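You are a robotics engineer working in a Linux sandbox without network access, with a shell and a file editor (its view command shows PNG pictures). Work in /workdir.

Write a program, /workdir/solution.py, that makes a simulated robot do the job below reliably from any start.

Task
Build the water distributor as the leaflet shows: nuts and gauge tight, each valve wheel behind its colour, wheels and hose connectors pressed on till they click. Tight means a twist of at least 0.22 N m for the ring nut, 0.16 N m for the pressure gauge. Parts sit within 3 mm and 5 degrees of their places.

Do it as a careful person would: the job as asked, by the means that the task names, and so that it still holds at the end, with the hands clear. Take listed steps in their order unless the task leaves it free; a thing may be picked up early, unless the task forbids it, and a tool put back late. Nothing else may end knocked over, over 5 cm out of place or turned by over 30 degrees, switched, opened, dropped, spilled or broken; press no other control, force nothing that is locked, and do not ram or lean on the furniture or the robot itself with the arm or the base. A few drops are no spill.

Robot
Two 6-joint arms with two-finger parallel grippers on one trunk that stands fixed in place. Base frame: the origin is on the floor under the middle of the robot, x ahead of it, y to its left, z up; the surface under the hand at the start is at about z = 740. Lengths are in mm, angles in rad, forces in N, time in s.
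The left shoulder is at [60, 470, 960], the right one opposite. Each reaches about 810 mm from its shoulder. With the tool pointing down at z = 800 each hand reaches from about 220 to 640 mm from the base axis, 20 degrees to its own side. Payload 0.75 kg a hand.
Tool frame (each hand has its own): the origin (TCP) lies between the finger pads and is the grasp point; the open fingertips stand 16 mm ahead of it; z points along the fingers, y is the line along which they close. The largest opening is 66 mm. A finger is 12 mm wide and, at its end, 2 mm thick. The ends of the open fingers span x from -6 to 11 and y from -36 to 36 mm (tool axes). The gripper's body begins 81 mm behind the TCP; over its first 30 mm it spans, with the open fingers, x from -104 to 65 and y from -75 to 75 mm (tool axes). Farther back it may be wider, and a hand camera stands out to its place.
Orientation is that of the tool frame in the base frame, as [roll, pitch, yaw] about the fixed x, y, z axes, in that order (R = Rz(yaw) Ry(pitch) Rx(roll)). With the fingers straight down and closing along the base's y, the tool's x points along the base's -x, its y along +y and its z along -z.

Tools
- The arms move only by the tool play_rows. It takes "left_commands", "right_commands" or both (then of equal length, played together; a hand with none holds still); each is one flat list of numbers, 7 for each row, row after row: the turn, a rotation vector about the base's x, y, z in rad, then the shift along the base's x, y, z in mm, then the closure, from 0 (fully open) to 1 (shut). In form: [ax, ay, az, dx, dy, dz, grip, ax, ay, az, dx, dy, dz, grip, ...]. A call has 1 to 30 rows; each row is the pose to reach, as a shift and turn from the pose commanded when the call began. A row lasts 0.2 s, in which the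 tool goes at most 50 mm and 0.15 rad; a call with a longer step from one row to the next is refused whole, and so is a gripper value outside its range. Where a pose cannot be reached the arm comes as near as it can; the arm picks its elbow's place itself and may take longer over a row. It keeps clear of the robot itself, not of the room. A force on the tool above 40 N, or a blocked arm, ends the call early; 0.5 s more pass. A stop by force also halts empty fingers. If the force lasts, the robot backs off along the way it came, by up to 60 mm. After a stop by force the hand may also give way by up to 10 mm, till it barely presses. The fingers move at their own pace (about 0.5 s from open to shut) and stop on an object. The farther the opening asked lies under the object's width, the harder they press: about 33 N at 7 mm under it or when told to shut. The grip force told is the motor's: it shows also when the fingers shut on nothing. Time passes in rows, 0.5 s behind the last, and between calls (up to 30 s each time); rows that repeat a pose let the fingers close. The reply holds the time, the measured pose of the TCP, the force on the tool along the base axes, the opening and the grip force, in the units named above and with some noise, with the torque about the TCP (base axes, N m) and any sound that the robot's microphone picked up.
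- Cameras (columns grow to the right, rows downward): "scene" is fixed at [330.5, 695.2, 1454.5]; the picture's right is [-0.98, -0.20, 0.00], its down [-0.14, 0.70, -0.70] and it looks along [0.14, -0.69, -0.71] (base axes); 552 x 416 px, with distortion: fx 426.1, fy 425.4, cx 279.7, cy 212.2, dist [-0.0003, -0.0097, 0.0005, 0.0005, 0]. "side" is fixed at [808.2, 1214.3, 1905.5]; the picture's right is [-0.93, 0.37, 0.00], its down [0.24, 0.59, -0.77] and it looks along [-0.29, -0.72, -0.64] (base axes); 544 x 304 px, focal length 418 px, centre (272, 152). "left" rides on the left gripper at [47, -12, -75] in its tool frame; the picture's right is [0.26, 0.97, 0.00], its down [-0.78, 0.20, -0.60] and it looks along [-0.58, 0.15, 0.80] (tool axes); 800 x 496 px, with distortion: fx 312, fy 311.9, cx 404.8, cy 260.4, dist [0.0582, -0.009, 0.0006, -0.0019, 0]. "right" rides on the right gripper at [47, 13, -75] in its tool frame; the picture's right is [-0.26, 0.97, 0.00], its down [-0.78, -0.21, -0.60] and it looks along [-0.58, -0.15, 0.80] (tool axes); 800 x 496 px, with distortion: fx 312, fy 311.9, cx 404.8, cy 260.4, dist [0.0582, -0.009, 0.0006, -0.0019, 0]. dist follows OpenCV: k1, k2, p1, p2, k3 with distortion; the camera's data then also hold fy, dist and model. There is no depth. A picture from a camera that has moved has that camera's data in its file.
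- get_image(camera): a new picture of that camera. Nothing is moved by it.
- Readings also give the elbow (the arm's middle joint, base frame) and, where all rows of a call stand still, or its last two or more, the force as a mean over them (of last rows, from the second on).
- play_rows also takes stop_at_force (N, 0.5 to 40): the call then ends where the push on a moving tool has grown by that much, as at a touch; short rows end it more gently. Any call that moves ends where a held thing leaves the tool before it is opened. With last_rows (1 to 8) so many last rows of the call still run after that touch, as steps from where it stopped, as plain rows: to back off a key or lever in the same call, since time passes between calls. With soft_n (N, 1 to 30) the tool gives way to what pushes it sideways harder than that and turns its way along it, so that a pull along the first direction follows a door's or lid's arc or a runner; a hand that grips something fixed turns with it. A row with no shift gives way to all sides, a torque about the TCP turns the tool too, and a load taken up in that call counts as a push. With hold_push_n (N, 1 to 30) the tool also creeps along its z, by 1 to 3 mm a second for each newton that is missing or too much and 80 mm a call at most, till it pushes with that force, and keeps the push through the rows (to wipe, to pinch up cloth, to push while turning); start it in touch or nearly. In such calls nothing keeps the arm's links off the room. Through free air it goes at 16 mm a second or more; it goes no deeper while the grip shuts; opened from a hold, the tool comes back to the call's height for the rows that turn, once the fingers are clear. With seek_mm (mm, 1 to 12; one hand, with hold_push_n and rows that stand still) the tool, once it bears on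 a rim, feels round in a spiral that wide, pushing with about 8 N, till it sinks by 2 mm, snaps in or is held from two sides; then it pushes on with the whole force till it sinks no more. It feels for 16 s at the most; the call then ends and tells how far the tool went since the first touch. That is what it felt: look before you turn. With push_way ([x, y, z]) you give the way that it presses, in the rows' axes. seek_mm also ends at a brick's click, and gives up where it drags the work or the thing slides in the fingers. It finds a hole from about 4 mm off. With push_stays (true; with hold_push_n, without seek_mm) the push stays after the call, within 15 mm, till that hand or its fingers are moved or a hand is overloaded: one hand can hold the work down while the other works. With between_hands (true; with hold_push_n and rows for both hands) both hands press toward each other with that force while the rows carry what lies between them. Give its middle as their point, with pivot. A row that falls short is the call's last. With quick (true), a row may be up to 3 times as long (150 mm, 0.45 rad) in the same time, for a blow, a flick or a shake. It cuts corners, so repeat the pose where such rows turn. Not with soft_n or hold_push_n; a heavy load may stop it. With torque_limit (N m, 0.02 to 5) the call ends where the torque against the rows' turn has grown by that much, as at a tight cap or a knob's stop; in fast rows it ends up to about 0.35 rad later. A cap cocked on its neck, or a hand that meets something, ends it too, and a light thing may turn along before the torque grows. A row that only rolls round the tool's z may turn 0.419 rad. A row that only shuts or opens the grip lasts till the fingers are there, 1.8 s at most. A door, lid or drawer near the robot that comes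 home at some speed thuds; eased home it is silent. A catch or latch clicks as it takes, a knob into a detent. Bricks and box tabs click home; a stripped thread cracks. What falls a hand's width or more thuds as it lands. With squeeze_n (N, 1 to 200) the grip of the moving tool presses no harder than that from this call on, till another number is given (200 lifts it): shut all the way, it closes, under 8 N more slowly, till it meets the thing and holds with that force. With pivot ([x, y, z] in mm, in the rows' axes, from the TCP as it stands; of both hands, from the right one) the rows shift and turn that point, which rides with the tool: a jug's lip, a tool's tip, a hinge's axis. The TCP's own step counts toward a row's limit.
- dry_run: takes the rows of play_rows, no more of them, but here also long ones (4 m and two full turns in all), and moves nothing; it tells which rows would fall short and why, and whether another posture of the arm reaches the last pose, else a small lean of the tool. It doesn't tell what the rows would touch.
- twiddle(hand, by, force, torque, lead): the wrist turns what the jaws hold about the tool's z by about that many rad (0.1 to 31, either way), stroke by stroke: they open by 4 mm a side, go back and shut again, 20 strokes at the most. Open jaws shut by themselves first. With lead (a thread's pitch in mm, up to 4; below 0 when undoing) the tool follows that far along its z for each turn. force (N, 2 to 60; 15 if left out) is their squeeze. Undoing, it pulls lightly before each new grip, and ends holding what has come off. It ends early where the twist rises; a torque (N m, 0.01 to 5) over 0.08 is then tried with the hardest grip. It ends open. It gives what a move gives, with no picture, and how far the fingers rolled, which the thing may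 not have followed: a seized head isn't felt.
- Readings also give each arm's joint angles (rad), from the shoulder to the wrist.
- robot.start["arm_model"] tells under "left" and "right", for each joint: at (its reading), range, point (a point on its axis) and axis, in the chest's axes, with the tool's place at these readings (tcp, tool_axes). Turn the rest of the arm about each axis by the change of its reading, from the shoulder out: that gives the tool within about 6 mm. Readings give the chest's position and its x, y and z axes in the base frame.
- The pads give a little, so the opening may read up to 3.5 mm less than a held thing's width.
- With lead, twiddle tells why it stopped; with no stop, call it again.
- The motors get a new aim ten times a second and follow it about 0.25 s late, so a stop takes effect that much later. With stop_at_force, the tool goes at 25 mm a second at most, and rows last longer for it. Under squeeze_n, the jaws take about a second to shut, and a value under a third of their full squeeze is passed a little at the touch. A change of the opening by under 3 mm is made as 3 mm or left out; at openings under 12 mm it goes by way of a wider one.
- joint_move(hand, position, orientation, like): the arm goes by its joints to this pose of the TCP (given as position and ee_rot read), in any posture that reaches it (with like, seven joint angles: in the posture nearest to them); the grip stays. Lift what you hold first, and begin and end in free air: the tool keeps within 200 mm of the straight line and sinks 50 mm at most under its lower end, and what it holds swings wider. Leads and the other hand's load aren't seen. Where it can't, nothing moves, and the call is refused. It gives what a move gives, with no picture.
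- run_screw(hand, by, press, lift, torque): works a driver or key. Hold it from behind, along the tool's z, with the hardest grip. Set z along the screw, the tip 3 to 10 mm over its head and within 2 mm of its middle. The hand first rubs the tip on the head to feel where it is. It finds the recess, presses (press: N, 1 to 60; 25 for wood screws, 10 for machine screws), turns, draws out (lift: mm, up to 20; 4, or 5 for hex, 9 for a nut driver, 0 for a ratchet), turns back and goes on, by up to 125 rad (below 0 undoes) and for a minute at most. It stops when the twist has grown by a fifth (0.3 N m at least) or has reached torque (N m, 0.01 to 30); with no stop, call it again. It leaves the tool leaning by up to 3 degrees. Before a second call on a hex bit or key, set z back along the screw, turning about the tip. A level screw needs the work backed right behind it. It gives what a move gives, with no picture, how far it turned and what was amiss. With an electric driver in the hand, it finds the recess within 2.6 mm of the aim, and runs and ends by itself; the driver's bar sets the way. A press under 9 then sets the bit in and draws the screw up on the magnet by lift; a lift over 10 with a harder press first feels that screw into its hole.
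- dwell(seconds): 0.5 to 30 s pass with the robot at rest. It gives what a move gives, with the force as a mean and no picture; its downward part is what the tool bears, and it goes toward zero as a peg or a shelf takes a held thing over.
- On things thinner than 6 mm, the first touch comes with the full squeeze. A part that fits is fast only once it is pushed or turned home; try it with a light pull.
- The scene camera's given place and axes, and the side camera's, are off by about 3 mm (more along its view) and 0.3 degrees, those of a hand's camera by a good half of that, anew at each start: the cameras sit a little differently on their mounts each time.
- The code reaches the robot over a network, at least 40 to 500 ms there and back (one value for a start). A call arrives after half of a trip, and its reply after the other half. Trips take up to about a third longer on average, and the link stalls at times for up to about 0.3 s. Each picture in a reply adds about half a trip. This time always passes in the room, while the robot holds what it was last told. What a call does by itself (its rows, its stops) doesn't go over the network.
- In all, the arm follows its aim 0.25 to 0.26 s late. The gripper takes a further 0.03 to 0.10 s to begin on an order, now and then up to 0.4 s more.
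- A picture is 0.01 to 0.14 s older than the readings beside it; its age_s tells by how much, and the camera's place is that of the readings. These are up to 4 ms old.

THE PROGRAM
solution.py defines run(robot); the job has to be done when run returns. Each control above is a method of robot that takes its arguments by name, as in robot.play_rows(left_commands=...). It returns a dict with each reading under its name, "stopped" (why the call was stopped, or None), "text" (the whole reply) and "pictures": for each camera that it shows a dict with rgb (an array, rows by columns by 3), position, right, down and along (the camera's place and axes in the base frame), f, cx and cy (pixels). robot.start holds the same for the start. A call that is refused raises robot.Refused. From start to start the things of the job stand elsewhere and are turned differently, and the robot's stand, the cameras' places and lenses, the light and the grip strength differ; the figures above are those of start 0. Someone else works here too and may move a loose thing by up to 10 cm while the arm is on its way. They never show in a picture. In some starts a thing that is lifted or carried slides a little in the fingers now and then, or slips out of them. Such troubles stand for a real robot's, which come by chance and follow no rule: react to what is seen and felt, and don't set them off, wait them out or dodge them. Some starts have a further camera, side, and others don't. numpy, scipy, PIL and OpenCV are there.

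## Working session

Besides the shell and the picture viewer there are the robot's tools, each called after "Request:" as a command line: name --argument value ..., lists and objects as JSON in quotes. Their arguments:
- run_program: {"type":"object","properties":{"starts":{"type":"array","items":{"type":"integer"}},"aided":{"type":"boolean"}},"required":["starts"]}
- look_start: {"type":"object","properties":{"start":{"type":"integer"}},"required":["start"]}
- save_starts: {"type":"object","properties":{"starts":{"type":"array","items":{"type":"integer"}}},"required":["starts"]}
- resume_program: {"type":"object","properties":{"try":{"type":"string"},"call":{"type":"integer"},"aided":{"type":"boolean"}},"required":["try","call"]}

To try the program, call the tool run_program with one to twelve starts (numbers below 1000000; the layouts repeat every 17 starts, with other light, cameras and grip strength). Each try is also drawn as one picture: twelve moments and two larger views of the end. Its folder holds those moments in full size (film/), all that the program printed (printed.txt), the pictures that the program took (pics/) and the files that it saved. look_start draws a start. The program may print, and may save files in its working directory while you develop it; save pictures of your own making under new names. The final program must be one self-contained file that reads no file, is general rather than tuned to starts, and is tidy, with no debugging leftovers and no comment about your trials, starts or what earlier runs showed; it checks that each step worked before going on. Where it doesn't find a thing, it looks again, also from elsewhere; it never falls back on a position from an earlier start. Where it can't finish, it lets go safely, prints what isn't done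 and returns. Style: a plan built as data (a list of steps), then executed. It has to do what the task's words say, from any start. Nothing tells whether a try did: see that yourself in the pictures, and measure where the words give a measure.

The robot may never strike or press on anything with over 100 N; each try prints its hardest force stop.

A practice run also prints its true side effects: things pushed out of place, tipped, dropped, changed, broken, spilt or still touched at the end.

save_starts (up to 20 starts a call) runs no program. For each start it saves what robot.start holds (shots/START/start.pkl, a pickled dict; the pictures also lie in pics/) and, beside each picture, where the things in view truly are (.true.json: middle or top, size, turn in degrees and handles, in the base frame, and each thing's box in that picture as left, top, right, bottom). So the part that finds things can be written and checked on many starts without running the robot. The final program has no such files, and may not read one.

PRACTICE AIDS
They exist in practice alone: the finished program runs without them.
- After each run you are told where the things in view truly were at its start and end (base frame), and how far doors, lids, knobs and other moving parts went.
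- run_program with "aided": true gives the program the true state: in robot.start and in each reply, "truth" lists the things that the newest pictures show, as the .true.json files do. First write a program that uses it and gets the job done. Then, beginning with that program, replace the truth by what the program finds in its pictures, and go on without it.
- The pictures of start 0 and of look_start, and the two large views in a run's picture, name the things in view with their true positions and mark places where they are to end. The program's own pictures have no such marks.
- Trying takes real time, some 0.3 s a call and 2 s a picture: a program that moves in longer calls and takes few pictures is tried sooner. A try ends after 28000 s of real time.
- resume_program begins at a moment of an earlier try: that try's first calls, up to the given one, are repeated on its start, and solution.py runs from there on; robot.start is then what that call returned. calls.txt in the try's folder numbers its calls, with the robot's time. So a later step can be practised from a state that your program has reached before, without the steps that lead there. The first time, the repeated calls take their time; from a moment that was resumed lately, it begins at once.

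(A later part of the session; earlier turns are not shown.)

```bash
cd /workdir && cat src/00_head.py src/10_arm.py
```

```text
"""Builds the water distributor with two soft six-joint arms and their hand cameras."""
import functools
import itertools
from dataclasses import dataclass, field

import cv2
import numpy as np
from scipy import ndimage, sparse
from scipy.spatial import ConvexHull
from scipy.spatial.transform import Rotation

X, Y, Z = np.eye(3)
DOWN = np.diag([-1.0, 1.0, -1.0])
TABLE = 740.0
rad = np.radians


class Trouble(Exception):
    """A step did not work out."""


def unit(v):
    v = np.asarray(v, float)
    return v / np.maximum(np.linalg.norm(v, axis=-1, keepdims=True), 1e-12)


def norm(v):
    return float(np.linalg.norm(v))


def dot(a, b):
    return (a * b).sum(-1)


def turn(w):
    """Rotation matrix of a rotation vector."""
    return cv2.Rodrigues(np.asarray(w, float))[0]


def turn_of(R):
    """Rotation vector of a rotation matrix."""
    return Rotation.from_matrix(R).as_rotvec()


def align(a, b):
    """The least rotation that takes direction a to direction b."""
    a, b = unit(a), unit(b)
    axis = np.cross(a, b)
    if norm(axis) < 1e-9:
        return np.eye(3) if a @ b > 0 else turn(np.pi * unit(np.cross(a, Y if abs(a[1]) < 0.9 else X)))
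    return turn(unit(axis) * np.arctan2(norm(axis), a @ b))


def angle(a, b):
    """Angle between two directions, in degrees."""
    return float(np.degrees(np.arccos(np.clip(unit(a) @ unit(b), -1, 1))))


def tool(heading, lean=0.0):
    """Tool axes with the fingers down, leaning by `lean` degrees toward `heading`. Takes arrays too."""
    heading, lean = np.broadcast_arrays(rad(heading), rad(lean))
    ahead = np.stack([np.cos(heading), np.sin(heading), 0 * lean], -1)
    z = np.sin(lean)[..., None] * ahead - np.cos(lean)[..., None] * Z
    y = np.cross(Z, ahead)
    return np.stack([np.cross(y, z), y, z], -1)


# ---------------------------------------------------------------- the arms

JOINTS = [0, 1, 3, 4, 5, 6]
OPENING = 66.0
STIFFNESS = np.array([95.0, 215.0, 270.0, 52.0, 70.0, 25.0])


class Arm:
    """One arm: kinematics, calibration, and moves that allow for the slack that friction gives each joint."""

    def __init__(self, robot, side, state):
        model = robot.start["arm_model"][side]
        points = np.array(model["point"])[JOINTS]
        at = np.array(model["at"])[JOINTS]
        self.robot, self.side, self.state = robot, side, state
        self.shoulder = points[1] + np.round(robot.start["chest position"])
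        self.upper = norm(points[2] - points[1])
        self.fore = norm(points[4] - points[2])
        self.hand = norm(np.array(model["tcp"]) - points[4])
        elbow = points[2] - points[1]
        heading = at[0] * model["axis"][0][2]
        self.crook = np.arctan2(elbow @ [np.cos(heading), np.sin(heading), 0], elbow[2]) - at[1]
        self.signs = np.where([1, 0, 0, 1, 0, 1], np.sign(model["axis"][0][2]), 1.0)
        self.limits = np.array(model["range"])[JOINTS]
        self.offsets = np.zeros(6)
        self.mount = np.zeros(6)
        self.stand = np.zeros(3), np.eye(3)
        self.tint = np.array([190.0, 180.0, 160.0])
        self.aim = self.motors() + self.give(self.motors())[0]
        self.closure = 0.0
        self.hold = None
        self.parked = False
        self.heard = ""

    def chain(self, q):
        """Tool place and axes, and each joint's point and axis, as the robot reckons them from the angles q."""
        q = q * self.signs
        out = np.array([np.cos(q[0]), np.sin(q[0]), 0.0])
        across = np.array([-out[1], out[0], 0.0])
        elbow = self.shoulder + self.upper * (np.sin(q[1] + self.crook) * out + np.cos(q[1] + self.crook) * Z)
        fore = np.sin(q[1] + q[2]) * out + np.cos(q[1] + q[2]) * Z
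        wrist = elbow + self.fore * fore
        hinge = turn(fore * q[3]) @ across
        z = turn(hinge * q[4]) @ fore
        y = turn(z * q[5]) @ hinge
        R = np.stack([np.cross(y, z), y, z], 1)
        points = np.array([self.shoulder, self.shoulder, elbow, wrist, wrist, wrist])
        axes = np.array([Z, across, across, fore, hinge, z]) * self.signs[:, None]
        return wrist + self.hand * z, R, points, axes

    def place(self, q):
        """Where the tool truly is at the motor angles q."""
        (p, R), (shift, tilt) = self.chain(q + self.offsets)[:2], self.stand
        return tilt @ p + shift, tilt @ R

    def wrist(self, p, R):
        """Where the wrist is at true poses, seen from the shoulder."""
        return (p - self.hand * R[..., 2] - self.stand[0]) @ self.stand[1] - self.shoulder

    def angles(self, p, R):
        """Motor angles for true poses; beyond reach, those of the stretched arm."""
        y, z = R[..., 1] @ self.stand[1], R[..., 2] @ self.stand[1]
        dx, dy, dz = np.moveaxis(self.wrist(p, R), -1, 0)
        heading, r = np.arctan2(dy, dx), np.hypot(dx, dy)
        span = np.clip(np.hypot(r, dz), 50, self.upper + self.fore - 0.01)
        a = np.arctan2(r, dz) - np.arccos((self.upper ** 2 + span ** 2 - self.fore ** 2) / (2 * self.upper * span))
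        b = np.arctan2(r - self.upper * np.sin(a), dz - self.upper * np.cos(a))
        across = np.stack([-np.sin(heading), np.cos(heading), 0 * r], -1)
        fore = np.stack([np.sin(b) * np.cos(heading), np.sin(b) * np.sin(heading), np.cos(b)], -1)
        up = np.cross(fore, across)
        twist = np.arctan2(dot(z, across), -dot(z, up))
        hinge = np.cos(twist)[..., None] * across + np.sin(twist)[..., None] * up
        roll = np.arctan2(dot(np.cross(hinge, y), z), dot(hinge, y))
        bend = np.arccos(np.clip(dot(z, fore), -1, 1))
        return np.stack([heading, a - self.crook, b - a + self.crook, twist, bend, roll], -1) * self.signs - self.offsets

    def strain(self, p, R):
        """0 for easy poses, rising to 1 at the edge of the reach, of a joint's range, or of the wrist's dead centre."""
        q, stretch = self.angles(p, R), np.linalg.norm(self.wrist(p, R), axis=-1)
        room = np.minimum(q - self.limits[:, 0], self.limits[:, 1] - q)[..., [0, 1, 3, 4, 5]].min(-1)
        spare = self.upper + self.fore - stretch
        return np.max([(65 - spare) / 58, (300 - stretch) / 70, (0.4 - room) / 0.27, (0.6 - q[..., 4]) / 0.32,
                       (np.abs(q[..., 3]) - 1.5) / 0.6, 0 * spare], 0)

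    def read(self, name):
        return np.array(self.state[f"{self.side}_{name}"], float)

    def motors(self):
        """Motor angles: the joint readings, refined by the steadier reading of the tool's pose."""
        q = self.read("joint angles")[JOINTS]
        p, R, points, axes = self.chain(q)
        told = Rotation.from_euler("xyz", self.read("ee_rot")).as_matrix()
        J = np.vstack([np.cross(axes, p - points).T / 0.1, axes.T / 0.001, np.eye(6) / 0.001])
        e = np.r_[(self.read("position") - p) / 0.1, turn_of(told @ R.T) / 0.001, np.zeros(6)]
        return q + np.linalg.lstsq(J, e, rcond=None)[0]

    def pose(self):
        return self.place(self.motors())

    @property
    def width(self):
        return float(self.read("width"))

    def call(self, name, **arguments):
        reply = getattr(self.robot, name)(**arguments)
        self.state.update(reply)
        self.heard += "".join(line for line in reply["text"].splitlines() if line.startswith("heard"))
        if "commanded pose is now the measured one" in reply["text"]:
            self.aim = self.motors()
        return reply

    def give(self, q, force=(0, 0, 0), twist=(0, 0, 0)):
        """How far the soft joints yield to the arm's weight and a push of the tool, and how far friction lets them lag."""
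        p, _, points, axes = self.chain(q)
        torque = axes @ twist
        for place, load, joints in ((points[2], 5 * Z, 2), (points[3], 4 * Z, 3), (p, 3.5 * Z + force, 6)):
            torque[:joints] += (np.cross(axes, place - points) @ load)[:joints] / 1000
        reach = np.hypot(*(points[3] - self.shoulder)[:2])
        return torque / STIFFNESS, rad([0.25, 0.0018 * reach - 0.15, 0.33, 0.08, 0.07, 0.2])

    def play(self, poses, force=(0, 0, 0), twist=(0, 0, 0), closures=None, rest=1, **options):
        """Run through true poses. Each joint's aim allows for its sag, its friction and the wanted push."""
        q, lead = self.motors(), np.zeros(6)
        forces, aims = np.broadcast_to(force, (len(poses), 3)), []
        last = self.aim
        for i, (p, R) in enumerate(poses):
            goal = self.angles(p, R)
            bend, slack = self.give(goal, forces[i], twist)
            moving = np.abs(goal - q) > rad([0.06, 0.08, 0.12, 0.05, 0.05, 0.3])
            lead = np.where(moving, np.sign(goal - q) * slack, lead)
            q = np.where(moving, goal, q)
            aim = q + bend + lead
            (p0, R0), (p1, R1) = self.chain(last)[:2], self.chain(aim)[:2]
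            n = int(max(norm(p1 - p0) / 44, norm(turn_of(R1 @ R0.T)) / 0.135)) + 1
            n += n > 1 and int(np.abs(aim - last).max() / 0.2)
            aims += [(last + (aim - last) * (k + 1) / n, self.closure if closures is None else closures[i]) for k in range(n)]
            last = aim
        while aims:
            batch, aims = aims[:28], aims[28:]
            p0, R0 = self.chain(self.aim)[:2]
            rows = []
            for self.aim, self.closure in batch + batch[-1:] * rest:
                p1, R1 = self.chain(self.aim)[:2]
                rows += [*turn_of(R1 @ R0.T), *(p1 - p0), self.closure]
            reply = self.call("play_rows", **{f"{self.side}_commands": [float(v) for v in rows]}, **options)
            if reply["stopped"]:
                break
        return reply

    def hang(self):
        """The tool touches nothing, so its aim cannot be farther off than sag and friction allow."""
        q = self.motors()
        bend, slack = self.give(q)
        self.aim = q + bend + np.clip(self.aim - q - bend, -slack, slack)

    def line(self, p, R, step=30.0):
        """Poses along the straight way from here to (p, R), easing in at the end."""
        p0, R0 = self.pose()
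        w = turn_of(R @ R0.T)
        n = int(max(norm(p - p0) / step, norm(w) / 0.1 * 30 / max(step, 15))) + 1
        shares = [i / n for i in range(1, n)] + [1 - 0.45 / n, 1 - 0.15 / n, 1]
        return [(p0 + s * (p - p0), turn(s * w) @ R0) for s in shares]

    def arc(self, *stops):
        """Poses along the way that turns all joints evenly from here through these motor angles, easing in and out."""
        q, way = self.motors(), []
        for goal in stops:
            n = int(norm((goal - q) * [14, 14, 9, 9, 9, 9])) * 3 + 3
            way += [self.place(q + (goal - q) * (i + 1) / n) for i in range(n)]
            q = goal
        kept = [self.pose()]
        for i, (p, R) in enumerate(way):
            pace = min(1.0, 0.25 * min(len(kept), 1 + (len(way) - 1 - i) / 4))
            if max(norm(p - kept[-1][0]) / 30, norm(turn_of(R @ kept[-1][1].T)) / 0.095) > pace or i == len(way) - 1:
                kept.append((p, R))
        return kept[1:]

    def follow(self, poses, **options):
        reply = self.play(poses, **options)
        self.hang()
        return reply

    def move(self, p, R, step=30.0, **options):
        self.hang()
        return self.follow(self.line(np.asarray(p, float), R, step), **options)

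    def settle(self, p, R, within=0.7, tries=6):
        """Aim again and again, till the fingertips rest over their place."""
        for _ in range(tries):
            p1, R1 = self.pose()
            miss = p1 + 10 * R1[:, 2] - p - 10 * R[:, 2]
            if norm(miss * [1, 1, 0.35]) < within and norm(turn_of(R @ R1.T)) < rad(1.0):
                break
            self.follow([(p, R)])

    def fingers(self, width, **options):
        """Open or shut the fingers without moving the arm."""
        self.closure = float(np.clip(1 - width / OPENING, 0, 1))
        return self.call("play_rows", **{f"{self.side}_commands": [0, 0, 0, 0, 0, 0, self.closure] * 3}, **options)
```

```bash
cd /workdir && cat src/15_shapes.py src/20_view.py
```

```text
# ---------------------------------------------------------------- shapes of things

TOP, BRASS, GREEN, BLACK, WHITE, RED, BLUE, YELLOW, STEEL, WOOD, OTHER, HIDDEN = range(12)
COLOURS = {"red": RED, "blue": BLUE, "yellow": YELLOW, "white": WHITE}


class Lathe:
    """A turned solid. Each row of the profile is a radius, a height and the stuff that leads up to it."""

    def __init__(self, profile, at=(0, 0, 0), axis=Z):
        profile = np.array(profile, float)
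        self.r, self.z, self.stuff = profile[:, 0], profile[:, 1], profile[1:, 2].astype(int)
        self.at, self.R = np.array(at, float), align(Z, axis)
        self.middle = self.at + self.R[:, 2] * (self.z.min() + self.z.max()) / 2
        self.size = np.hypot(self.r.max(), np.ptp(self.z) / 2)
        self.flat = np.abs(np.diff(self.z)) < 1e-6
        self.slope = np.diff(self.r) / np.where(self.flat, 1e9, np.diff(self.z))

    def hit(self, origin, rays):
        o, d = (origin - self.at) @ self.R, (rays @ self.R)[:, None, :]
        r0, r1, z0, z1 = self.r[:-1], self.r[1:], self.z[:-1], self.z[1:]
        level = r0 + self.slope * (o[2] - z0)
        a = d[..., 0] ** 2 + d[..., 1] ** 2 - (self.slope * d[..., 2]) ** 2
        b = o[0] * d[..., 0] + o[1] * d[..., 1] - level * self.slope * d[..., 2]
        with np.errstate(all="ignore"):
            root = np.sqrt(b * b - a * (o[0] ** 2 + o[1] ** 2 - level ** 2))
            far = np.full(a.shape, np.inf)
            for t in ((-b + root) / a, (-b - root) / a):
                z = o[2] + t * d[..., 2]
                far = np.where(((z - z0) * (z - z1) <= 0) & (t > 0) & (t < far), t, far)
            t = (z0 - o[2]) / d[..., 2]
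            r = np.hypot(o[0] + t * d[..., 0], o[1] + t * d[..., 1])
            far = np.where(self.flat, np.where(((r - r0) * (r - r1) <= 0) & (t > 0), t, np.inf), far)
        return far.min(1), self.stuff[far.argmin(1)]

    def edges(self, eye, gap):
        """Points and tangents of the rims and of the outline as seen from `eye`."""
        eye = (eye - self.at) @ self.R
        points, tangents = [], []
        for r, z in zip(self.r, self.z):
            a = np.linspace(0, 2 * np.pi, int(2 * np.pi * r / gap), endpoint=False)
            points.append(np.c_[r * np.cos(a), r * np.sin(a), np.full_like(a, z)])
            tangents.append(np.c_[-np.sin(a), np.cos(a), 0 * a])
        for i in np.flatnonzero(~self.flat):
            share = (self.r[i] + self.slope[i] * (eye[2] - self.z[i])) / max(np.hypot(*eye[:2]), 1e-6)
            n = int(abs(self.z[i + 1] - self.z[i]) / gap)
            if abs(share) < 1 and n:
                for a in np.arctan2(eye[1], eye[0]) + np.array([1, -1]) * np.arccos(share):
                    ends = np.c_[self.r[i:i + 2] * np.cos(a), self.r[i:i + 2] * np.sin(a), self.z[i:i + 2]]
                    points.append(ends[0] + ((np.arange(n) + 0.5) / n)[:, None] * (ends[1] - ends[0]))
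                    tangents.append(np.tile(unit(ends[1] - ends[0]), (n, 1)))
        return np.vstack(points) @ self.R.T + self.at, np.vstack(tangents) @ self.R.T

    def distance(self, points):
        """Roughly how far points are from the solid."""
        p = (points - self.at) @ self.R
        r, z = np.hypot(p[:, 0], p[:, 1])[:, None], p[:, 2:]
        beside = r - np.maximum(self.r[:-1], self.r[1:])
        beyond = np.abs(z - (self.z[:-1] + self.z[1:]) / 2) - np.abs(np.diff(self.z)) / 2
        return (np.hypot(np.maximum(beside, 0), np.maximum(beyond, 0)) + np.minimum(np.maximum(beside, beyond), 0)).min(1)


class Block:
    """A box. One with rounded edges lends no edges to a fit."""

    def __init__(self, x, y, z, stuff, sharp=True):
        self.low, self.high = np.array([x, y, z], float).T
        self.stuff, self.sharp = stuff, sharp
        self.middle, self.size = (self.low + self.high) / 2, norm(self.high - self.low) / 2

    def hit(self, origin, rays):
        rays = np.where(np.abs(rays) < 1e-9, 1e-9, rays)
        a, b = (self.low - origin) / rays, (self.high - origin) / rays
        enter, leave = np.minimum(a, b).max(1), np.maximum(a, b).min(1)
        return np.where((enter <= leave) & (enter > 0), enter, np.inf), np.full(len(rays), self.stuff)

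    def edges(self, eye, gap):
        points, tangents = [np.zeros((0, 3))], [np.zeros((0, 3))]
        span = self.high - self.low
        for k, corner in itertools.product(range(3), itertools.product((0, 1), repeat=3)):
            n = int(span[k] / gap / 2)
            if self.sharp and n and corner[k] == 0 and (corner[2] or span[2] > 1):
                shares = (np.arange(n) + 0.5) / n
                points.append(self.low + span * corner + shares[:, None] * span * np.eye(3)[k])
                tangents.append(np.tile(np.eye(3)[k], (n, 1)))
        return np.vstack(points), np.vstack(tangents)

    def distance(self, points):
        out = np.abs(points - self.middle) - (self.high - self.low) / 2
        return np.linalg.norm(np.maximum(out, 0), axis=1) + np.minimum(out.max(1), 0)


def wheel_shape(stuff):
    return [Lathe([(0, 10, 0), (6.5, 10, stuff), (6.5, 0, stuff), (16.6, 0, stuff), (16.8, 13.5, stuff), (13.5, 17.5, stuff), (0, 17.5, stuff)])]


SHAPES = {
    "insert": [Lathe([(0, 0, 0), (6.5, 0, WHITE), (8, 1.5, WHITE), (8, 8.2, WHITE), (8.3, 9.8, BLACK), (8, 14, WHITE), (12, 14, BRASS),
                      (12, 17, BRASS), (7, 17, BRASS), (7, 32, BRASS), (6, 32, BRASS), (6, 40.5, BRASS), (4.5, 42, BRASS), (0, 42, BRASS)])],
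    "nut": [Lathe([(7.6, 12, 0), (13.5, 12, BLACK), (13.5, 0, BLACK), (17.8, 0, BLACK), (17.8, 13.7, BLACK), (16.5, 15, BLACK),
                   (7.6, 15, BLACK), (7.6, 12, BLACK)])],
    "gauge": [Lathe([(0, 8, 0), (5.5, 8, BRASS), (5.5, 0, BRASS), (12.5, 0, BRASS), (12.5, 10, BRASS), (20.8, 10, BLACK), (20.8, 29, BLACK),
                     (18.7, 30, BLACK), (0, 30, WHITE)])],
    "connector": [Lathe([(0, 20, 0), (8.5, 20, BLACK), (8.5, 0, BLACK), (11, 0, BLACK), (15.8, 0, GREEN), (15.8, 24.7, GREEN), (13.8, 26.3, GREEN),
                         (13.7, 40, BLACK), (10.3, 45, BLACK), (6.5, 45, BLACK), (6.5, 30, BLACK), (0, 30, BLACK)])],
    "rack": [Block((-90, 90), (-20, 20), (0, 22), WOOD)],
    **{f"{name} wheel": wheel_shape(stuff) for name, stuff in COLOURS.items()},
}

OUTLETS = [-68.0, -2.0, 64.0, 130.0]
SOCKETS = [np.array([u, 34.2, 54.0]) for u in OUTLETS]
NIPPLES = [np.array([u, -20.7, 52.0]) for u in OUTLETS]
STUD = np.array([-134.0, 34.2, 46.0])


def distributor_shape(tags):
    solids = [Block((-172, 176.5), (-61.5, 61.5), (0, 8), STEEL), Block((-158, 160), (16.5, 52), (8, 39.5), GREEN, False),
              Block((-164.3, -97.7), (-44.7, -14.4), (8, 8.2), WHITE),
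              Lathe([(11.6, 0, 0), (11.6, 5.7, BRASS), (14.1, 5.7, BRASS), (14.1, 21.2, BRASS), (0, 21.2, BRASS)], (-158, 34.2, 22.5), -X),
              Lathe([(6, -7, 0), (6, -1, BRASS), (5.2, 0, BRASS), (0, 0, BRASS)], STUD)]
    for u, socket, nipple, tag in zip(OUTLETS, SOCKETS, NIPPLES, tags):
        solids += [Lathe([(13, -14.5, 0), (13, -1, BRASS), (12, 0, BRASS), (9.2, 0, BRASS), (9.2, -16, BRASS), (0, -16, BRASS)], socket),
                   Lathe([(13.6, -44, 0), (13.6, -23.5, GREEN), (12, -22, GREEN), (7.5, -22, GREEN), (7.5, -8, BRASS), (7.9, -6, BLACK),
                          (7.5, -2, BRASS), (6, 0, BRASS), (4.5, 0, BRASS), (0, 0, BLACK)], nipple),
                   Block((u - 9, u + 9), (-15, 18), (8, 26), GREEN, False), Block((u - 22, u + 22), (-58.6, -39.6), (8, 8.2), tag)]
    return solids


@dataclass(eq=False)
class Thing:
    """Something on the table: its solids, and the place and axes of its own frame."""
    kind: str
    p: np.ndarray
    R: np.ndarray
    solids: list = None
    seat: tuple = None
    done: bool = False
    notes: dict = field(default_factory=dict)

    def __post_init__(self):
        self.solids = self.solids or SHAPES[self.kind]

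    def at(self, point):
        return self.p + self.R @ point

    @property
    def axis(self):
        return self.R[:, 2]

    @property
    def middle(self):
        return self.at(self.solids[0].middle)

    @property
    def lowest(self):
        """Height of a turned part's lowest point."""
        return self.p[2] + (self.solids[0].z * self.axis[2] - self.solids[0].r * np.hypot(*self.axis[:2])).min()

    def distance(self, points):
        local = (points - self.p) @ self.R
        return np.min([solid.distance(local) for solid in self.solids], 0)


def cast(things, origin, rays):
    """For each ray: how far it goes, the stuff that it meets, and the index of that thing (-1: the table)."""
    far = np.where(rays[:, 2] < -0.02, (TABLE - origin[2]) / np.minimum(rays[:, 2], -0.02), 1e4)
    stuff, index = np.where(far < 1e4, TOP, OTHER), np.full(len(rays), -1)
    for i, thing in enumerate(things):
        o, d = (origin - thing.p) @ thing.R, rays @ thing.R
        for solid in thing.solids:
            to = solid.middle - o
            near = np.flatnonzero(to @ to - np.maximum(d @ to, 0) ** 2 < solid.size ** 2)
            if len(near):
                t, s = solid.hit(o, d[near])
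                nearer = t < far[near]
                near = near[nearer]
                far[near], stuff[near], index[near] = t[nearer], s[nearer], i
    return far, stuff, index


BLADE = np.array([[8, 0, 16], [-3, 0, 16], [8, 1.5, 16], [-3, 1.5, 16], [19, 4, -32], [19, 21, -32],
                  [-30, 8, -68], [-30, 27, -68], [33, 8, -68]], float)
KNUCKLE = np.array([[16.3 + 13 * np.cos(a), y, -53 + 13 * np.sin(a)] for a in rad([-90, -30, 0, 30, 60, 90, 150]) for y in (10, 24)])


def finger_hulls(width):
    """Corners of the convex pieces of both fingers, in the tool's frame."""
    return [(hull + [0, width / 2, 0]) * [1, side, 1] for hull in (BLADE, KNUCKLE) for side in (1, -1)]


def with_edges(corners, n):
    """The corners of a convex piece and points on all lines between them."""
    i, j = np.triu_indices(len(corners), 1)
    shares = np.linspace(0, 1, n)[:, None, None]
    return (corners[i] * shares + corners[j] * (1 - shares)).reshape(-1, 3)


# ---------------------------------------------------------------- pictures and calibration


LOOKS = {TOP: [0.0, 0.0, 1.0, 0.012, 0.012, 0.26], BRASS: [0.145, 0.2, 0.6, 0.05, 0.045, 0.33], GREEN: [-0.15, 0.125, 0.3, 0.06, 0.045, 0.18],
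         BLACK: [0.0, -0.035, 0.14, 0.02, 0.025, 0.14], WHITE: [-0.016, -0.03, 1.4, 0.012, 0.013, 0.2], RED: [0.53, 0.01, 0.85, 0.09, 0.025, 0.22],
         BLUE: [-0.1, -0.31, 0.9, 0.025, 0.07, 0.27], YELLOW: [0.05, 0.3, 1.15, 0.03, 0.025, 0.17], STEEL: [-0.02, -0.042, 0.7, 0.013, 0.014, 0.25],
         WOOD: [0.065, 0.095, 1.0, 0.02, 0.025, 0.25], OTHER: [0.12, 0.02, 0.5, 0.06, 0.03, 0.3]}


def stuff_of(colours):
    """The likeliest stuff for colours that are given as shares of the table's. LOOKS: redness, yellowness, lightness, their spreads."""
    r, g, b = np.moveaxis(colours.astype(np.float32), -1, 0)
    light, total = np.maximum(np.maximum(r, g), b), r + g + b + 0.25
    traits = (r - g) / total, (g - b) / total + 0.025 * (light - 1), light
    odds = [np.prod(look[3:]) * (1 + sum(((t - m) / s) ** 2 for t, m, s in zip(traits, look, look[3:])) / 5) ** 4 for look in LOOKS.values()]
    return np.array(list(LOOKS), np.uint8)[np.argmin(odds, 0)]


class View:
    """A hand camera's picture, with the camera's true place."""

    def __init__(self, arm, picture):
        self.arm, self.rgb, self.width = arm, picture["rgb"], arm.width
        self.K = np.array([[picture["f"], 0, picture["cx"]], [0, picture.get("fy", picture["f"]), picture["cy"]], [0, 0, 1.0]])
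        self.dist = np.array(picture.get("dist", np.zeros(5)), float)
        self.q = arm.motors()
        p, R = arm.chain(self.q)[:2]
        axes = Rotation.from_matrix(np.array([picture[k] for k in ("right", "down", "along")]).T).as_matrix()
        self.seat = R.T @ (picture["position"] - p), R.T @ axes
        self.locate()
        self.free = self.clear(4)

    def locate(self):
        arm = self.arm
        self.p, self.tool = arm.place(self.q)
        self.C = self.p + self.tool @ (self.seat[0] + arm.mount[3:])
        self.R = self.tool @ turn(arm.mount[:3]) @ self.seat[1]

    def stuff(self):
        """What each pixel shows, at half size."""
        return stuff_of(cv2.GaussianBlur(self.rgb, (0, 0), 0.9)[::2, ::2] / self.arm.tint)

    def stuff_at(self, points):
        """What the picture shows at these points; HIDDEN where it does not show them."""
        u, v = np.moveaxis(np.round(self.project(points)).astype(int), -1, 0)
        height, width = self.free.shape
        inside = (u > 3) & (v > 3) & (u < width - 4) & (v < height - 4)
        u, v = u * inside, v * inside
        return np.where(inside & self.free[v, u], self.stuff[v // 2, u // 2], HIDDEN)

    def project(self, points):
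        """Pixels of points; those behind the camera or far outside its field land off the picture."""
        c = (points - self.C) @ self.R
        depth = np.maximum(c[..., 2], 1e-3)
        x, y = np.clip(c[..., 0] / depth, -9, 9), np.clip(c[..., 1] / depth, -9, 9)
        k1, k2, p1, p2 = self.dist[:4]
        r = np.minimum(x * x + y * y, 3.0)
        gain = 1 + k1 * r + k2 * r * r
        u = x * gain + 2 * p1 * x * y + p2 * (r + 2 * x * x)
        v = y * gain + p1 * (r + 2 * y * y) + 2 * p2 * x * y
        pixels = np.stack([u * self.K[0, 0] + self.K[0, 2], v * self.K[1, 1] + self.K[1, 2]], -1)
        return np.where(c[..., 2:] > 5, pixels, -1e4)

    def flat(self, pixels):
        """Pixels as undistorted coordinates at unit depth."""
        return cv2.undistortPoints(np.asarray(pixels, float).reshape(-1, 1, 2), self.K, self.dist)[:, 0]

    def rays(self, pixels):
        flat = self.flat(pixels)
        return unit(np.c_[flat, np.ones(len(flat))] @ self.R.T)

    def shows(self, points):
        return self.stuff_at(points) != HIDDEN

    def clear(self, margin):
        """Mask of the pixels that are that many pixels clear of the hand's own fingers."""
        mask = np.ones(self.rgb.shape[:2], np.uint8)
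        for hull in finger_hulls(self.width):
            pixels = self.project(self.p + with_edges(hull, 5) @ self.tool.T)
            cv2.fillConvexPoly(mask, cv2.convexHull(pixels[pixels[:, 0] > -9000].astype(np.int32)), 0)
        return cv2.erode(mask, cv2.getStructuringElement(cv2.MORPH_ELLIPSE, (2 * margin + 1,) * 2)) > 0


def skew(v):
    return np.cross(v[..., None, :], -np.eye(3))


def feature_pairs(views):
    """Features of each view, and the matches between views that fit one rigid scene."""
    sift = cv2.SIFT_create(1500, contrastThreshold=0.015)
    spots, marks = [], []
    for view in views:
        grey = (255 * (cv2.cvtColor(view.rgb, cv2.COLOR_RGB2GRAY) / 255) ** 0.7).astype(np.uint8)
        keys, d = sift.detectAndCompute(grey, view.clear(6).astype(np.uint8))
        spots.append(view.flat(np.array([k.pt for k in keys]) - 0.25) if keys else np.zeros((0, 2)))
        marks.append(np.sqrt(d / d.sum(1, keepdims=True)) if keys else np.zeros((0, 128), np.float32))
    pairs = {}
    for i, j in itertools.combinations(range(len(views)), 2):
        if views[i].R[:, 2] @ views[j].R[:, 2] < 0.5 or min(len(spots[i]), len(spots[j])) < 20:
            continue
        like = marks[i] @ marks[j].T
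        rows, best = np.arange(len(like)), like.argmax(1)
        first, mutual = like[rows, best], like.argmax(0)[best] == rows
        like[rows, best] = 0
        a = np.flatnonzero(mutual & (1 - first < 0.64 * (1 - like.max(1))))
        if len(a) >= 12:
            pairs[i, j] = a, best[a]
    return spots, pairs


def feature_tracks(views, spots, pairs, within, check):
    """Observations (view, point, place in the view) and first guesses of points seen at least thrice."""
    first = np.cumsum([0] + [len(s) for s in spots])
    owner = np.repeat(np.arange(len(views)), np.diff(first))
    rays = np.vstack([unit(np.c_[s, np.ones(len(s))] @ v.R.T) for s, v in zip(spots, views)])
    links = [np.zeros((0, 2), int)]
    for (i, j), (a, b) in pairs.items():
        normal = unit(np.cross(views[j].C - views[i].C, rays[first[i] + a]))
        good = np.abs((normal * rays[first[j] + b]).sum(1)) < within
        a, b = a[good], b[good]
        if check and len(a) >= 15:
            good = cv2.findEssentialMat(spots[i][a], spots[j][b], np.eye(3), cv2.RANSAC, 0.999, 0.003)[1]
            if good is None:
                continue
            a, b = a[good[:, 0] > 0], b[good[:, 0] > 0]
        if len(a) >= (15 if check else 8):
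            links.append(np.c_[first[i] + a, first[j] + b])
    links = np.vstack(links)
    graph = sparse.coo_matrix((np.ones(len(links)), links.T), (first[-1],) * 2)
    count, point = sparse.csgraph.connected_components(graph, directed=False)
    centres = np.array([v.C for v in views])[owner]
    across = np.eye(3) - rays[:, :, None] * rays[:, None, :]
    A, b = np.zeros((count, 3, 3)), np.zeros((count, 3))
    np.add.at(A, point, across)
    np.add.at(b, point, np.einsum("nij,nj->ni", across, centres))
    places = np.linalg.solve(A + 1e-9 * np.eye(3), b[..., None])[..., 0]
    size = np.bincount(point)
    distinct = np.bincount(np.unique(point * len(views) + owner) // len(views))
    behind = np.bincount(point, ((places[point] - centres) * rays).sum(1) < 60)
    good = (size >= 3) & (distinct == size) & (behind == 0) & (np.linalg.eigvalsh(A)[:, 0] > 0.01)
    keep = good[point]
    return owner[keep], (np.cumsum(good) - 1)[point[keep]], np.vstack(spots)[keep], places[good]


def adjust(arms, views, tracks, scales):
    """Bundle adjustment of the joints' offsets and the cameras' seats. Returns the share of features that fit, and the good points."""
    seen, point, flat, places = tracks
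    spread = np.r_[rad([2, 1, 1, 3, 3, 3]), rad([0.25] * 3), [2.5] * 3]
    stiffness = np.r_[np.tile(spread, len(arms)), np.tile(np.r_[rad([0.05] * 3), [0.25] * 3], len(views))] ** -2.0
    fixed, count = 12 * len(arms), len(seen)
    wobble = np.zeros((len(views), 6))
    for scale in scales:
        chain = np.zeros((len(views), 6, len(stiffness)))
        for i, view in enumerate(views):
            k, (points, axes) = 12 * arms.index(view.arm), view.arm.chain(view.q + view.arm.offsets)[2:]
            chain[i, :3, k:k + 6], chain[i, 3:, k:k + 6] = axes.T, np.cross(axes, view.C - points).T
            chain[i, :3, k + 6:k + 9] = chain[i, 3:, k + 9:k + 12] = view.tool
            chain[i, :, fixed + 6 * i:fixed + 6 * i + 6] = np.eye(6)
        chain = chain.reshape(6 * len(views), -1)
        R = np.array([turn(w[:3]) @ v.R for v, w in zip(views, wobble)])[seen]
        d = places[point] - (np.array([v.C for v in views]) + wobble[:, 3:])[seen]
        c = np.einsum("nji,nj->ni", R, d)
        depth, f = np.maximum(c[:, 2:], 20), views[0].K[0, 0]
        miss = (c[:, :2] / depth - flat) * f
        error = np.linalg.norm(miss, axis=1)
        weight = (c[:, 2] > 20) / np.hypot(1, error / scale) / max(scale, 0.5)
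        J = np.concatenate([np.broadcast_to(np.eye(2), (count, 2, 2)), -(c[:, :2] / depth)[..., None]], 2)
        J = J * (f * weight[:, None] / depth)[..., None] @ R.transpose(0, 2, 1)
        rows = np.arange(count + 1)
        A = sparse.bsr_matrix((np.concatenate([J @ skew(d), -J], 2), seen, rows), (2 * count, 6 * len(views))).tocsr()
        B = sparse.bsr_matrix((J, point, rows), (2 * count, 3 * len(places))).tocsr()
        own = np.tile(1e-4 * np.eye(3), (len(places), 1, 1))
        np.add.at(own, point, J.transpose(0, 2, 1) @ J)
        own = sparse.bsr_matrix((np.linalg.inv(own), np.arange(len(places)), np.arange(len(places) + 1))).tocsr()
        r, W = (miss * weight[:, None]).ravel(), A.T @ B
        now = np.r_[np.concatenate([np.r_[arm.offsets, arm.mount] for arm in arms]), wobble.ravel()]
        H = chain.T @ (A.T @ A - W @ own @ W.T).toarray() @ chain + np.diag(stiffness)
        step = -np.linalg.solve(H, chain.T @ (A.T @ r - W @ (own @ (B.T @ r))) + stiffness * now)
        places = places - (own @ (B.T @ r + W.T @ (chain @ step))).reshape(-1, 3)
        for k, arm in enumerate(arms):
            arm.offsets, arm.mount = (now + step)[12 * k:12 * k + 12].reshape(2, 6)
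        wobble = (now + step)[fixed:].reshape(-1, 6)
        for view in views:
            view.locate()
    return float(np.mean(error < 1.5)), places[np.bincount(point, error < 1.0) >= 3]


def calibrate(arms, views):
    """Find how far the true joints and cameras lie from their readings. Returns the points seen, or None if it failed."""
    spots, pairs = feature_pairs(views)
    for within, check, scales in ((0.2, True, [30] * 3 + [12] * 3 + [5] * 3 + [2] * 3), (0.02, True, [3, 3, 1, 1, 1]),
                                  (0.005, False, [1, 1, 0.6, 0.6, 0.6, 0.6])):
        tracks = feature_tracks(views, spots, pairs, within, check)
        if len(tracks[3]) < 60:
            return None
        share, points = adjust(arms, views, tracks, scales)
    return points if share > 0.6 else None


def table_tint(views):
    """The table's colour in these pictures of one camera."""
    points = np.stack(np.broadcast_arrays(*np.mgrid[330:640:8, -400:400:8], TABLE), -1).reshape(-1, 3)
    colours = []
    for view in views:
        u, v = np.round(view.project(points)).astype(int).T
        inside = (u > 0) & (v > 0) & (u < view.rgb.shape[1]) & (v < view.rgb.shape[0])
        colours.append(view.rgb[v[inside], u[inside]][view.free[v[inside], u[inside]]])
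    colours = np.vstack(colours).astype(float)
    colours = colours[colours.sum(1) > np.percentile(colours.sum(1), 25)]
    return np.median(colours / colours[:, 1:2], 0) * np.median(colours[:, 1])
```

```bash
cd /workdir && cat src/30_fit.py src/35_find.py src/40_room.py
```

```text
# ---------------------------------------------------------------- fitting shapes to pictures


def sample(picture, pixels):
    """Smoothed colours of a picture at fractional pixels of shape (n, m, 2)."""
    pixels = np.clip(pixels, 0, np.array(picture.shape[1::-1]) - 1)
    low, high = np.maximum(pixels.min((0, 1)).astype(int) - 3, 0), pixels.max((0, 1)).astype(int) + 5
    patch = cv2.GaussianBlur(picture[low[1]:high[1], low[0]:high[0]].astype(np.float32), (0, 0), 0.7)
    return cv2.remap(patch, (pixels - low).astype(np.float32), None, cv2.INTER_LINEAR, borderMode=cv2.BORDER_REPLICATE)


def edge_profiles(view, thing, others, steps):
    """Visible edge points of a thing, the directions across them, and how strong an edge the picture shows along these."""
    eye = (view.C - thing.p) @ thing.R
    gap = max(1.5, norm(thing.middle - view.C) / 90)
    points, tangents = (np.vstack(part) @ thing.R.T for part in zip(*(solid.edges(eye, gap) for solid in thing.solids)))
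    points += thing.p
    keep = view.shows(points)
    points, across = points[keep], unit(np.cross(tangents[keep], points[keep] - view.C))
    depth = np.linalg.norm(points - view.C, axis=1)
    far, stuff, _ = cast([thing] + others, view.C, unit(np.r_[points - 0.12 * across, points + 0.12 * across] - view.C))
    far, stuff = far.reshape(2, -1), stuff.reshape(2, -1)
    keep = (far.min(0) > depth - 3.5) & (stuff[0] != stuff[1])
    if keep.sum() < 5:
        return None
    points, across, pixel = points[keep], across[keep], depth[keep] / view.K[0, 0]
    colours = sample(view.rgb, view.project(points[:, None] + across[:, None] * steps[:, None]))
    strength = np.linalg.norm(np.gradient(colours, steps, axis=1), axis=2) * pixel[:, None]
    strength = np.minimum(strength, 60) ** 3
    return points, across, pixel, strength / (strength.max(1, keepdims=True) + 8 ** 3)


def fit(thing, views, others, spread, frame=np.eye(3), reaches=(6, 2.5)):
    """Move a thing till its edges lie on those in the pictures. `spread`: how far it may shift and turn along the frame's axes."""
    stiffness = np.diag(np.r_[spread[:3], rad(spread[3:])] ** -2.0)
    moved = np.zeros(6)
    for reach in reaches:
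        steps = np.linspace(-reach, reach, 41)
        found = [f for f in (edge_profiles(view, thing, others, steps) for view in views) if f]
        if not found:
            return 0.0
        points, across, pixel, strength = (np.concatenate(part) for part in zip(*found))
        middle = thing.middle
        J, x = np.c_[across @ frame, np.cross(points - middle, across) @ frame], np.zeros(6)
        for width in np.geomspace(reach / 2, 0.5, 14):
            near = strength * np.exp(-0.5 * ((steps - (J @ x)[:, None]) / np.maximum(width, pixel)[:, None]) ** 2)
            weight = near.max(1) / np.maximum(pixel, 0.4) ** 2 / 4
            x = np.linalg.solve(J.T * weight @ J + stiffness, J.T * weight @ (near @ steps / (near.sum(1) + 1e-9)) - stiffness @ moved)
        moved += x
        spin = turn(frame @ x[3:])
        thing.p, thing.R = middle + spin @ (thing.p - middle) + frame @ x[:3], spin @ thing.R
    return float(np.mean(near.max(1) > 0.3))
# ---------------------------------------------------------------- finding things

MISTAKEN = {TOP: [OTHER], BRASS: [WOOD, OTHER], GREEN: [BLACK], BLACK: [STEEL], WHITE: [TOP, STEEL], RED: [OTHER],
            YELLOW: [BRASS, WOOD], STEEL: [BLACK, WHITE], WOOD: [BRASS, TOP, OTHER, BLACK]}
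ODDS = np.log([[0.8 if seen == real else 0.12 if seen in MISTAKEN.get(real, []) else 0.015 for seen in range(12)] for real in range(12)])
ODDS[WHITE, TOP] = ODDS[BRASS, WOOD] = ODDS[BLACK, STEEL] = np.log(0.4)
PLAUSIBLE = ODDS > -3
TILTS = {"insert": (0, 104), "nut": (0, 90, 180), "gauge": (0, 90, 180, 50), "connector": (0, 94, 180),
         **{f"{name} wheel": (0, 90, 180) for name in COLOURS}}
STEP = 4.0
GRID = np.stack(np.broadcast_arrays(*np.mgrid[190:880:STEP, -660:660:STEP], TABLE), -1)


def best_views(views, point, others, count):
    """The views that show a place best: near, unhidden and from different sides."""
    around = point + 12 * np.array([[0, 0, 0], X, -X, Y, -Y])
    rated = []
    for view in views:
        clear, far = view.shows(around), np.linalg.norm(around - view.C, axis=1)
        if clear.sum() >= 3 and far[0] < 620:
            clear &= cast(others, view.C, unit(around - view.C))[0] > far - 20
            rated += [[clear.mean() ** 2 / far[0], view, unit(point - view.C)]] * int(clear.sum() >= 3)
    chosen = []
    while rated and len(chosen) < count:
        _, view, sight = rated.pop(int(np.argmax([r[0] for r in rated])))
        chosen.append(view)
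        for r in rated:
            r[0] *= min(1.0, 0.3 + angle(sight, r[2]) / 50)
    return chosen


class Patch:
    """What some views show around a place, and what they would show with only the other things there."""

    def __init__(self, views, point, radius, others):
        disc = np.mgrid[-1:1:27j, -1:1:27j].reshape(2, -1).T
        disc = radius * disc[np.hypot(*disc.T) <= 1]
        self.sights = []
        for view in views:
            points = point + disc @ align(Z, view.C - point)[:, :2].T
            seen = view.stuff_at(points)
            rays, seen = unit(points - view.C)[seen != HIDDEN], seen[seen != HIDDEN]
            far, stuff, _ = cast(others, view.C, rays)
            self.sights.append((view.C, rays, seen, far, np.where(stuff == HIDDEN, ODDS[WHITE, seen], ODDS[stuff, seen])))

    def weigh(self, thing):
        """How much better the views are explained with the thing, and on what share of it they agree with it."""
        gain, agree = 0.0, [np.zeros(1)]
        for origin, rays, seen, behind, odds in self.sights:
            far, stuff, index = cast([thing], origin, rays)
            met = (index == 0) & (far < behind)
            gain += (ODDS[stuff, seen] - odds)[met].sum()
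            agree.append(PLAUSIBLE[stuff, seen][met])
        return gain / max(len(self.sights), 1), float(np.concatenate(agree).mean())


def share_map(views, height, judge):
    """For each place at a height over the table: the share of the views that say yes, of those that can tell."""
    points = (GRID + height * Z).reshape(-1, 3)
    yes, count = np.zeros(len(points)), np.zeros(len(points))
    for view in views:
        near = np.flatnonzero(np.linalg.norm(points - view.C, axis=1) < 600)
        seen = view.stuff_at(points[near])
        near, seen = near[seen != HIDDEN], seen[seen != HIDDEN]
        says, can = judge(view, points[near], seen)
        yes[near] += says & can
        count[near] += can
    return (yes / np.maximum(count, 1.5)).reshape(GRID.shape[:2]), count.reshape(GRID.shape[:2])


def odd_map(views, known):
    """Where the views show something that is neither the table nor a known thing."""
    def judge(view, points, seen):
        far, stuff, _ = cast(known, view.C, unit(points - view.C))
        return ~PLAUSIBLE[stuff, seen], (stuff != HIDDEN) & (far > np.linalg.norm(points - view.C, axis=1))
    return share_map(views, 12, judge)


def find_by_section(thing, views, known, height, stuffs):
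    """Place a big thing where its cross-section at a height matches the views best. Returns the share of its edges seen."""
    share = share_map(views, height, lambda view, points, seen: (np.isin(seen, stuffs), True))[0].astype(np.float32)
    points = np.stack(np.broadcast_arrays(*np.mgrid[-52:53, -52:53] * STEP, height), -1)
    section = np.float32(thing.distance(points.reshape(-1, 3)) < 0).reshape(points.shape[:2])
    section -= ndimage.gaussian_filter(section, 4)
    matches = []
    for yaw in range(0, 360, 2):
        kernel = cv2.warpAffine(section, cv2.getRotationMatrix2D((52, 52), yaw, 1), section.shape)
        _, score, _, (column, row) = cv2.minMaxLoc(cv2.filter2D(share, -1, kernel, borderType=cv2.BORDER_CONSTANT))
        matches.append((score, yaw, row, column))
    _, yaw, row, column = max(matches)
    thing.p, thing.R = GRID[row, column].copy(), turn(rad(yaw) * Z)
    near = {view: 0 for along in (-0.7, 0, 0.7) for view in best_views(views, thing.at([along * thing.solids[0].size, 0, height]), known, 3)}
    return fit(thing, list(near), known, [8, 8, 3, 0.4, 0.4, 2], thing.R, (8, 4, 2.5))


def find_distributor(views, known):
    """The distributor, with the colours of its tags; None if it is not seen."""
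    thing = Thing("distributor", np.zeros(3), np.eye(3), distributor_shape([WHITE] * 4))
    thing.notes['t']=find_by_section(thing, views, known, 33, [GREEN, BRASS])
    if thing.notes['t'] < 0.6:
        return None
    tags = np.array([[thing.at([u + du, -49 + dv, 8]) for du in (-14, 0, 14) for dv in (-4, 4)] for u in OUTLETS])
    seen = np.concatenate([view.stuff_at(tags) for view in views], 1)
    order = max(itertools.permutations(COLOURS), key=lambda names: sum((row == COLOURS[n]).sum() for row, n in zip(seen, names)))
    thing.solids, thing.notes["tags"] = distributor_shape([COLOURS[name] for name in order]), order
    return thing


def find_rack(views, known):
    thing = Thing("rack", np.zeros(3), np.eye(3))
    return thing if find_by_section(thing, views, known, 14, [WOOD]) > 0.5 else None


def find_leaflet(points):
    """The leaning board that carries most of the points seen; None if there is none."""
    points = points[(points[:, 2] > TABLE + 25) & (points[:, 0] > 450)]
    if len(points) < 30:
        return None
    a, b, c = points[np.random.default_rng(0).integers(len(points), size=(3, 300))]
    normals = unit(np.cross(b - a, c - a))
    on = (np.abs(dot(points - a[:, None], normals[:, None])) < 4) & (np.abs(np.abs(normals[:, 2:]) - 0.5) < 0.3)
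    points = points[on[on.sum(1).argmax()]]
    if len(points) < 30:
        return None
    middle = points.mean(0)
    normal = np.linalg.svd(points - middle, full_matrices=False)[2][2]
    normal = normal * np.sign(normal[2])
    across = unit(np.cross(Z, normal))
    R = np.stack([across, np.cross(normal, across), normal], 1)
    low, high = np.percentile((points - middle) @ R, [0.5, 99.5], axis=0)
    foot = (TABLE - middle[2]) / R[2, 1]
    return Thing("leaflet", middle, R, [Block((low[0] - 25, high[0] + 25), (foot, high[1] + 30), (-10, 2), HIDDEN, False)])


def resting(kind, point, tilt=0, heading=0):
    """A part that rests with its middle over a point, its top tilted toward a heading."""
    part = Thing(kind, np.zeros(3), turn(rad(heading) * Z) @ turn(rad(tilt) * Y))
    part.p = point - np.r_[part.middle[:2], part.lowest]
    return part


def refit(part, views, others, shift=5.0, rise=0.4):
    """Fit a part that rests on something. Returns the share of its edges that the views show."""
    lying = abs(part.axis[2]) < 0.9
    frame = turn(np.arctan2(part.axis[1], part.axis[0]) * Z)
    return fit(part, views, others, [shift, shift, rise + 0.6 * lying, 0.01, 0.01 + 2.5 * lying, 0.01 + 14 * lying], frame, (8, 4, 2.5))


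def identify(views, point, others, rise):
    """The part that best explains what the views show over a point; None if none does."""
    views = best_views(views, point + 14 * Z, others, 4)
    patch = Patch(views, point + 18 * Z, 42, others)
    kinds = sorted(TILTS, key=lambda kind: -patch.weigh(resting(kind, point))[0])[:2]
    guesses = [max(((patch.weigh(part)[0], part) for part in
                    (resting(kind, point, tilt, heading) for heading in range(0, 360, 30 if tilt % 180 else 360))), key=lambda g: g[0])
               for kind in kinds for tilt in TILTS[kind]]
    guesses.sort(key=lambda g: -g[0])
    found = []
    for gain, part in guesses[:4]:
        if gain > 0.65 * guesses[0][0] - 25 and len(views) >= 2:
            edges = refit(part, views, others, rise=rise)
            gain, agree = patch.weigh(part)
            part.notes.update(edges=edges, gain=gain, agree=agree, n=len(views), alt=found)
            if edges > 0.5 and agree > 0.7 and gain > 15 and abs(part.lowest - point[2]) < 2.5 + rise:
                found.append((gain * edges * (1.1 if part.axis[2] > 0.9 else 1), part))
    return max(found, key=lambda f: f[0], default=(0, None))[1]


def find_parts(views, known, rise=0.4):
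    """All parts that the views show besides the known things, and the map of places seen to be free."""
    odd, count = odd_map(views, known)
    sharp = ndimage.gaussian_filter(odd, 1.6)
    peak = sharp - ndimage.gaussian_filter(odd, 9)
    seeds = np.argwhere((peak == ndimage.maximum_filter(peak, 7)) & (peak > 0.2) & (sharp > 0.3) & (count >= 2))
    parts = []
    for seed in sorted(map(tuple, seeds), key=lambda seed: -peak[seed])[:45]:
        point = GRID[seed]
        if all(thing.distance(point[None] + 12 * Z)[0] > 6 for thing in known + parts):
            for _ in range(3):
                weight = np.maximum(odd - 0.6 * sharp[seed], 0) * (np.linalg.norm(GRID - point, axis=2) < 24)
                point = np.average(GRID.reshape(-1, 3), 0, weight.ravel() + 1e-12)
            floor = point + 99 * Z - cast(known[:1], point + 99 * Z, -Z[None])[0] * Z
            parts += filter(None, [identify(views, floor if floor[2] < TABLE + 9 else point, known + parts, rise)])
    return parts, (sharp < 0.4) & (count >= 2)
# ---------------------------------------------------------------- room to move

CELL = 2.0
CORNER = np.array([130.0, -720.0])
CELLS = (390, 720)
RINGS = (0, 1, 2, 3, 5, 8)


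def skin(corners, gap):
    """Points about `gap` apart on the surface of the convex hull of some corners."""
    points = []
    for a, b, c in corners[ConvexHull(corners).simplices]:
        n = int(max(norm(b - a), norm(c - a), norm(c - b)) / gap * 2) + 1
        points += [a + (i * (b - a) + j * (c - a)) / n for i in range(n + 1) for j in range(n + 1 - i)]
    points = np.vstack([corners, points])
    return points[np.union1d(np.unique(np.floor(points / gap), axis=0, return_index=True)[1], np.arange(len(corners)))]


def box(x, y, z):
    return np.array(list(itertools.product(x, y, z)), float)


FINGER = np.vstack([skin(BLADE, 8), skin(KNUCKLE, 10), skin(box((-3, 8), (0, 2.5), (4, 16)), 4)])
BODY = np.vstack([skin(box((-40, 20), (-77, 77), (-115, -72)), 14), skin(box((35, 65), (-34, 34), (-105, -78)), 10),
                  skin(box((-120, -60), (-27, 27), (-148, -88)), 16), skin(box((-45, 45), (-45, 45), (-235, -115)), 32)])


@functools.cache
def hand_points(*widths):
    """Points on the hand, in the tool's frame, with the fingers at these openings."""
    return np.vstack([BODY] + [(FINGER + [0, width / 2, 0]) * [1, side, 1] for width in widths for side in (1, -1)])


def cell_of(points):
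    return tuple(np.clip(np.round((points[..., k] - CORNER[k]) / CELL).astype(int), 0, CELLS[k] - 1) for k in (0, 1))


def cell_places(rows, columns, z):
    return np.stack(np.broadcast_arrays(CORNER[0] + CELL * rows, CORNER[1] + CELL * columns, z), -1)


def footprint(thing):
    """The cells that a thing covers, and its height there."""
    key = thing.p.tobytes() + thing.R.tobytes()
    if thing.notes.get("footprint", [None])[0] != key:
        middles, sizes = np.array([thing.at(s.middle) for s in thing.solids]), np.array([[s.size] for s in thing.solids])
        low, high = cell_of((middles - sizes).min(0)), cell_of((middles + sizes).max(0))
        rows, columns = np.mgrid[low[0]:high[0] + 1, low[1]:high[1] + 1].reshape(2, -1)
        sky = thing.middle + [0.01, 0.01, 3e4]
        rays = unit(cell_places(rows, columns, TABLE) - sky)
        far, _, index = cast([thing], sky, rays)
        met = index == 0
        thing.notes["footprint"] = key, (rows[met], columns[met]), sky[2] + far[met] * rays[met, 2]
    return thing.notes["footprint"][1:]


class Relief:
    """Height map of some things, which tells how much room points have. What stands right at the place `bare` is left out."""

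    def __init__(self, things, bare=None):
        height = np.zeros(CELLS, np.float32)
        for thing in things:
            cells, tops = footprint(thing)
            height[cells] = np.maximum(height[cells], tops)
        if bare is not None:
            cv2.circle(height, [int(i) for i in cell_of(bare)[::-1]], 8, 0, -1)
        self.rings = np.stack([cv2.dilate(height, cv2.getStructuringElement(cv2.MORPH_ELLIPSE, (2 * r + 1,) * 2)) for r in RINGS], -1)

    def open(self):
        return CELL * cv2.distanceTransform(np.uint8(self.rings[..., 0] == 0), cv2.DIST_L2, 5)

    def open_at(self, points):
        """How far places on the table are from the nearest thing."""
        return self.open[cell_of(points)]

    def room(self, points):
        """Distance of points from the things, up to 16 mm."""
        above = np.maximum(points[..., 2:].astype(np.float32) - self.rings[cell_of(points)], 0)
        return np.minimum(np.hypot(above, CELL * np.float32([0, 0.7, 1.5, 2.5, 4, 6.5])).min(-1), 16)

    def clearance(self, p, R, points):
        """For each pose: the least room of these points of the tool. The fingertips may come close to the table."""
        floor, margin = TABLE - 20 * (points[:, 2] > -15), 3 * (points[:, 2] < -70)
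        least = [np.zeros(0)]
        for i in range(0, len(p), 100):
            places = p[i:i + 100, None] + points @ R[i:i + 100].transpose(0, 2, 1)
            places[..., 2] -= margin
            least.append(np.minimum(self.room(places), places[..., 2] - floor).min(1))
        return np.concatenate(least)
```

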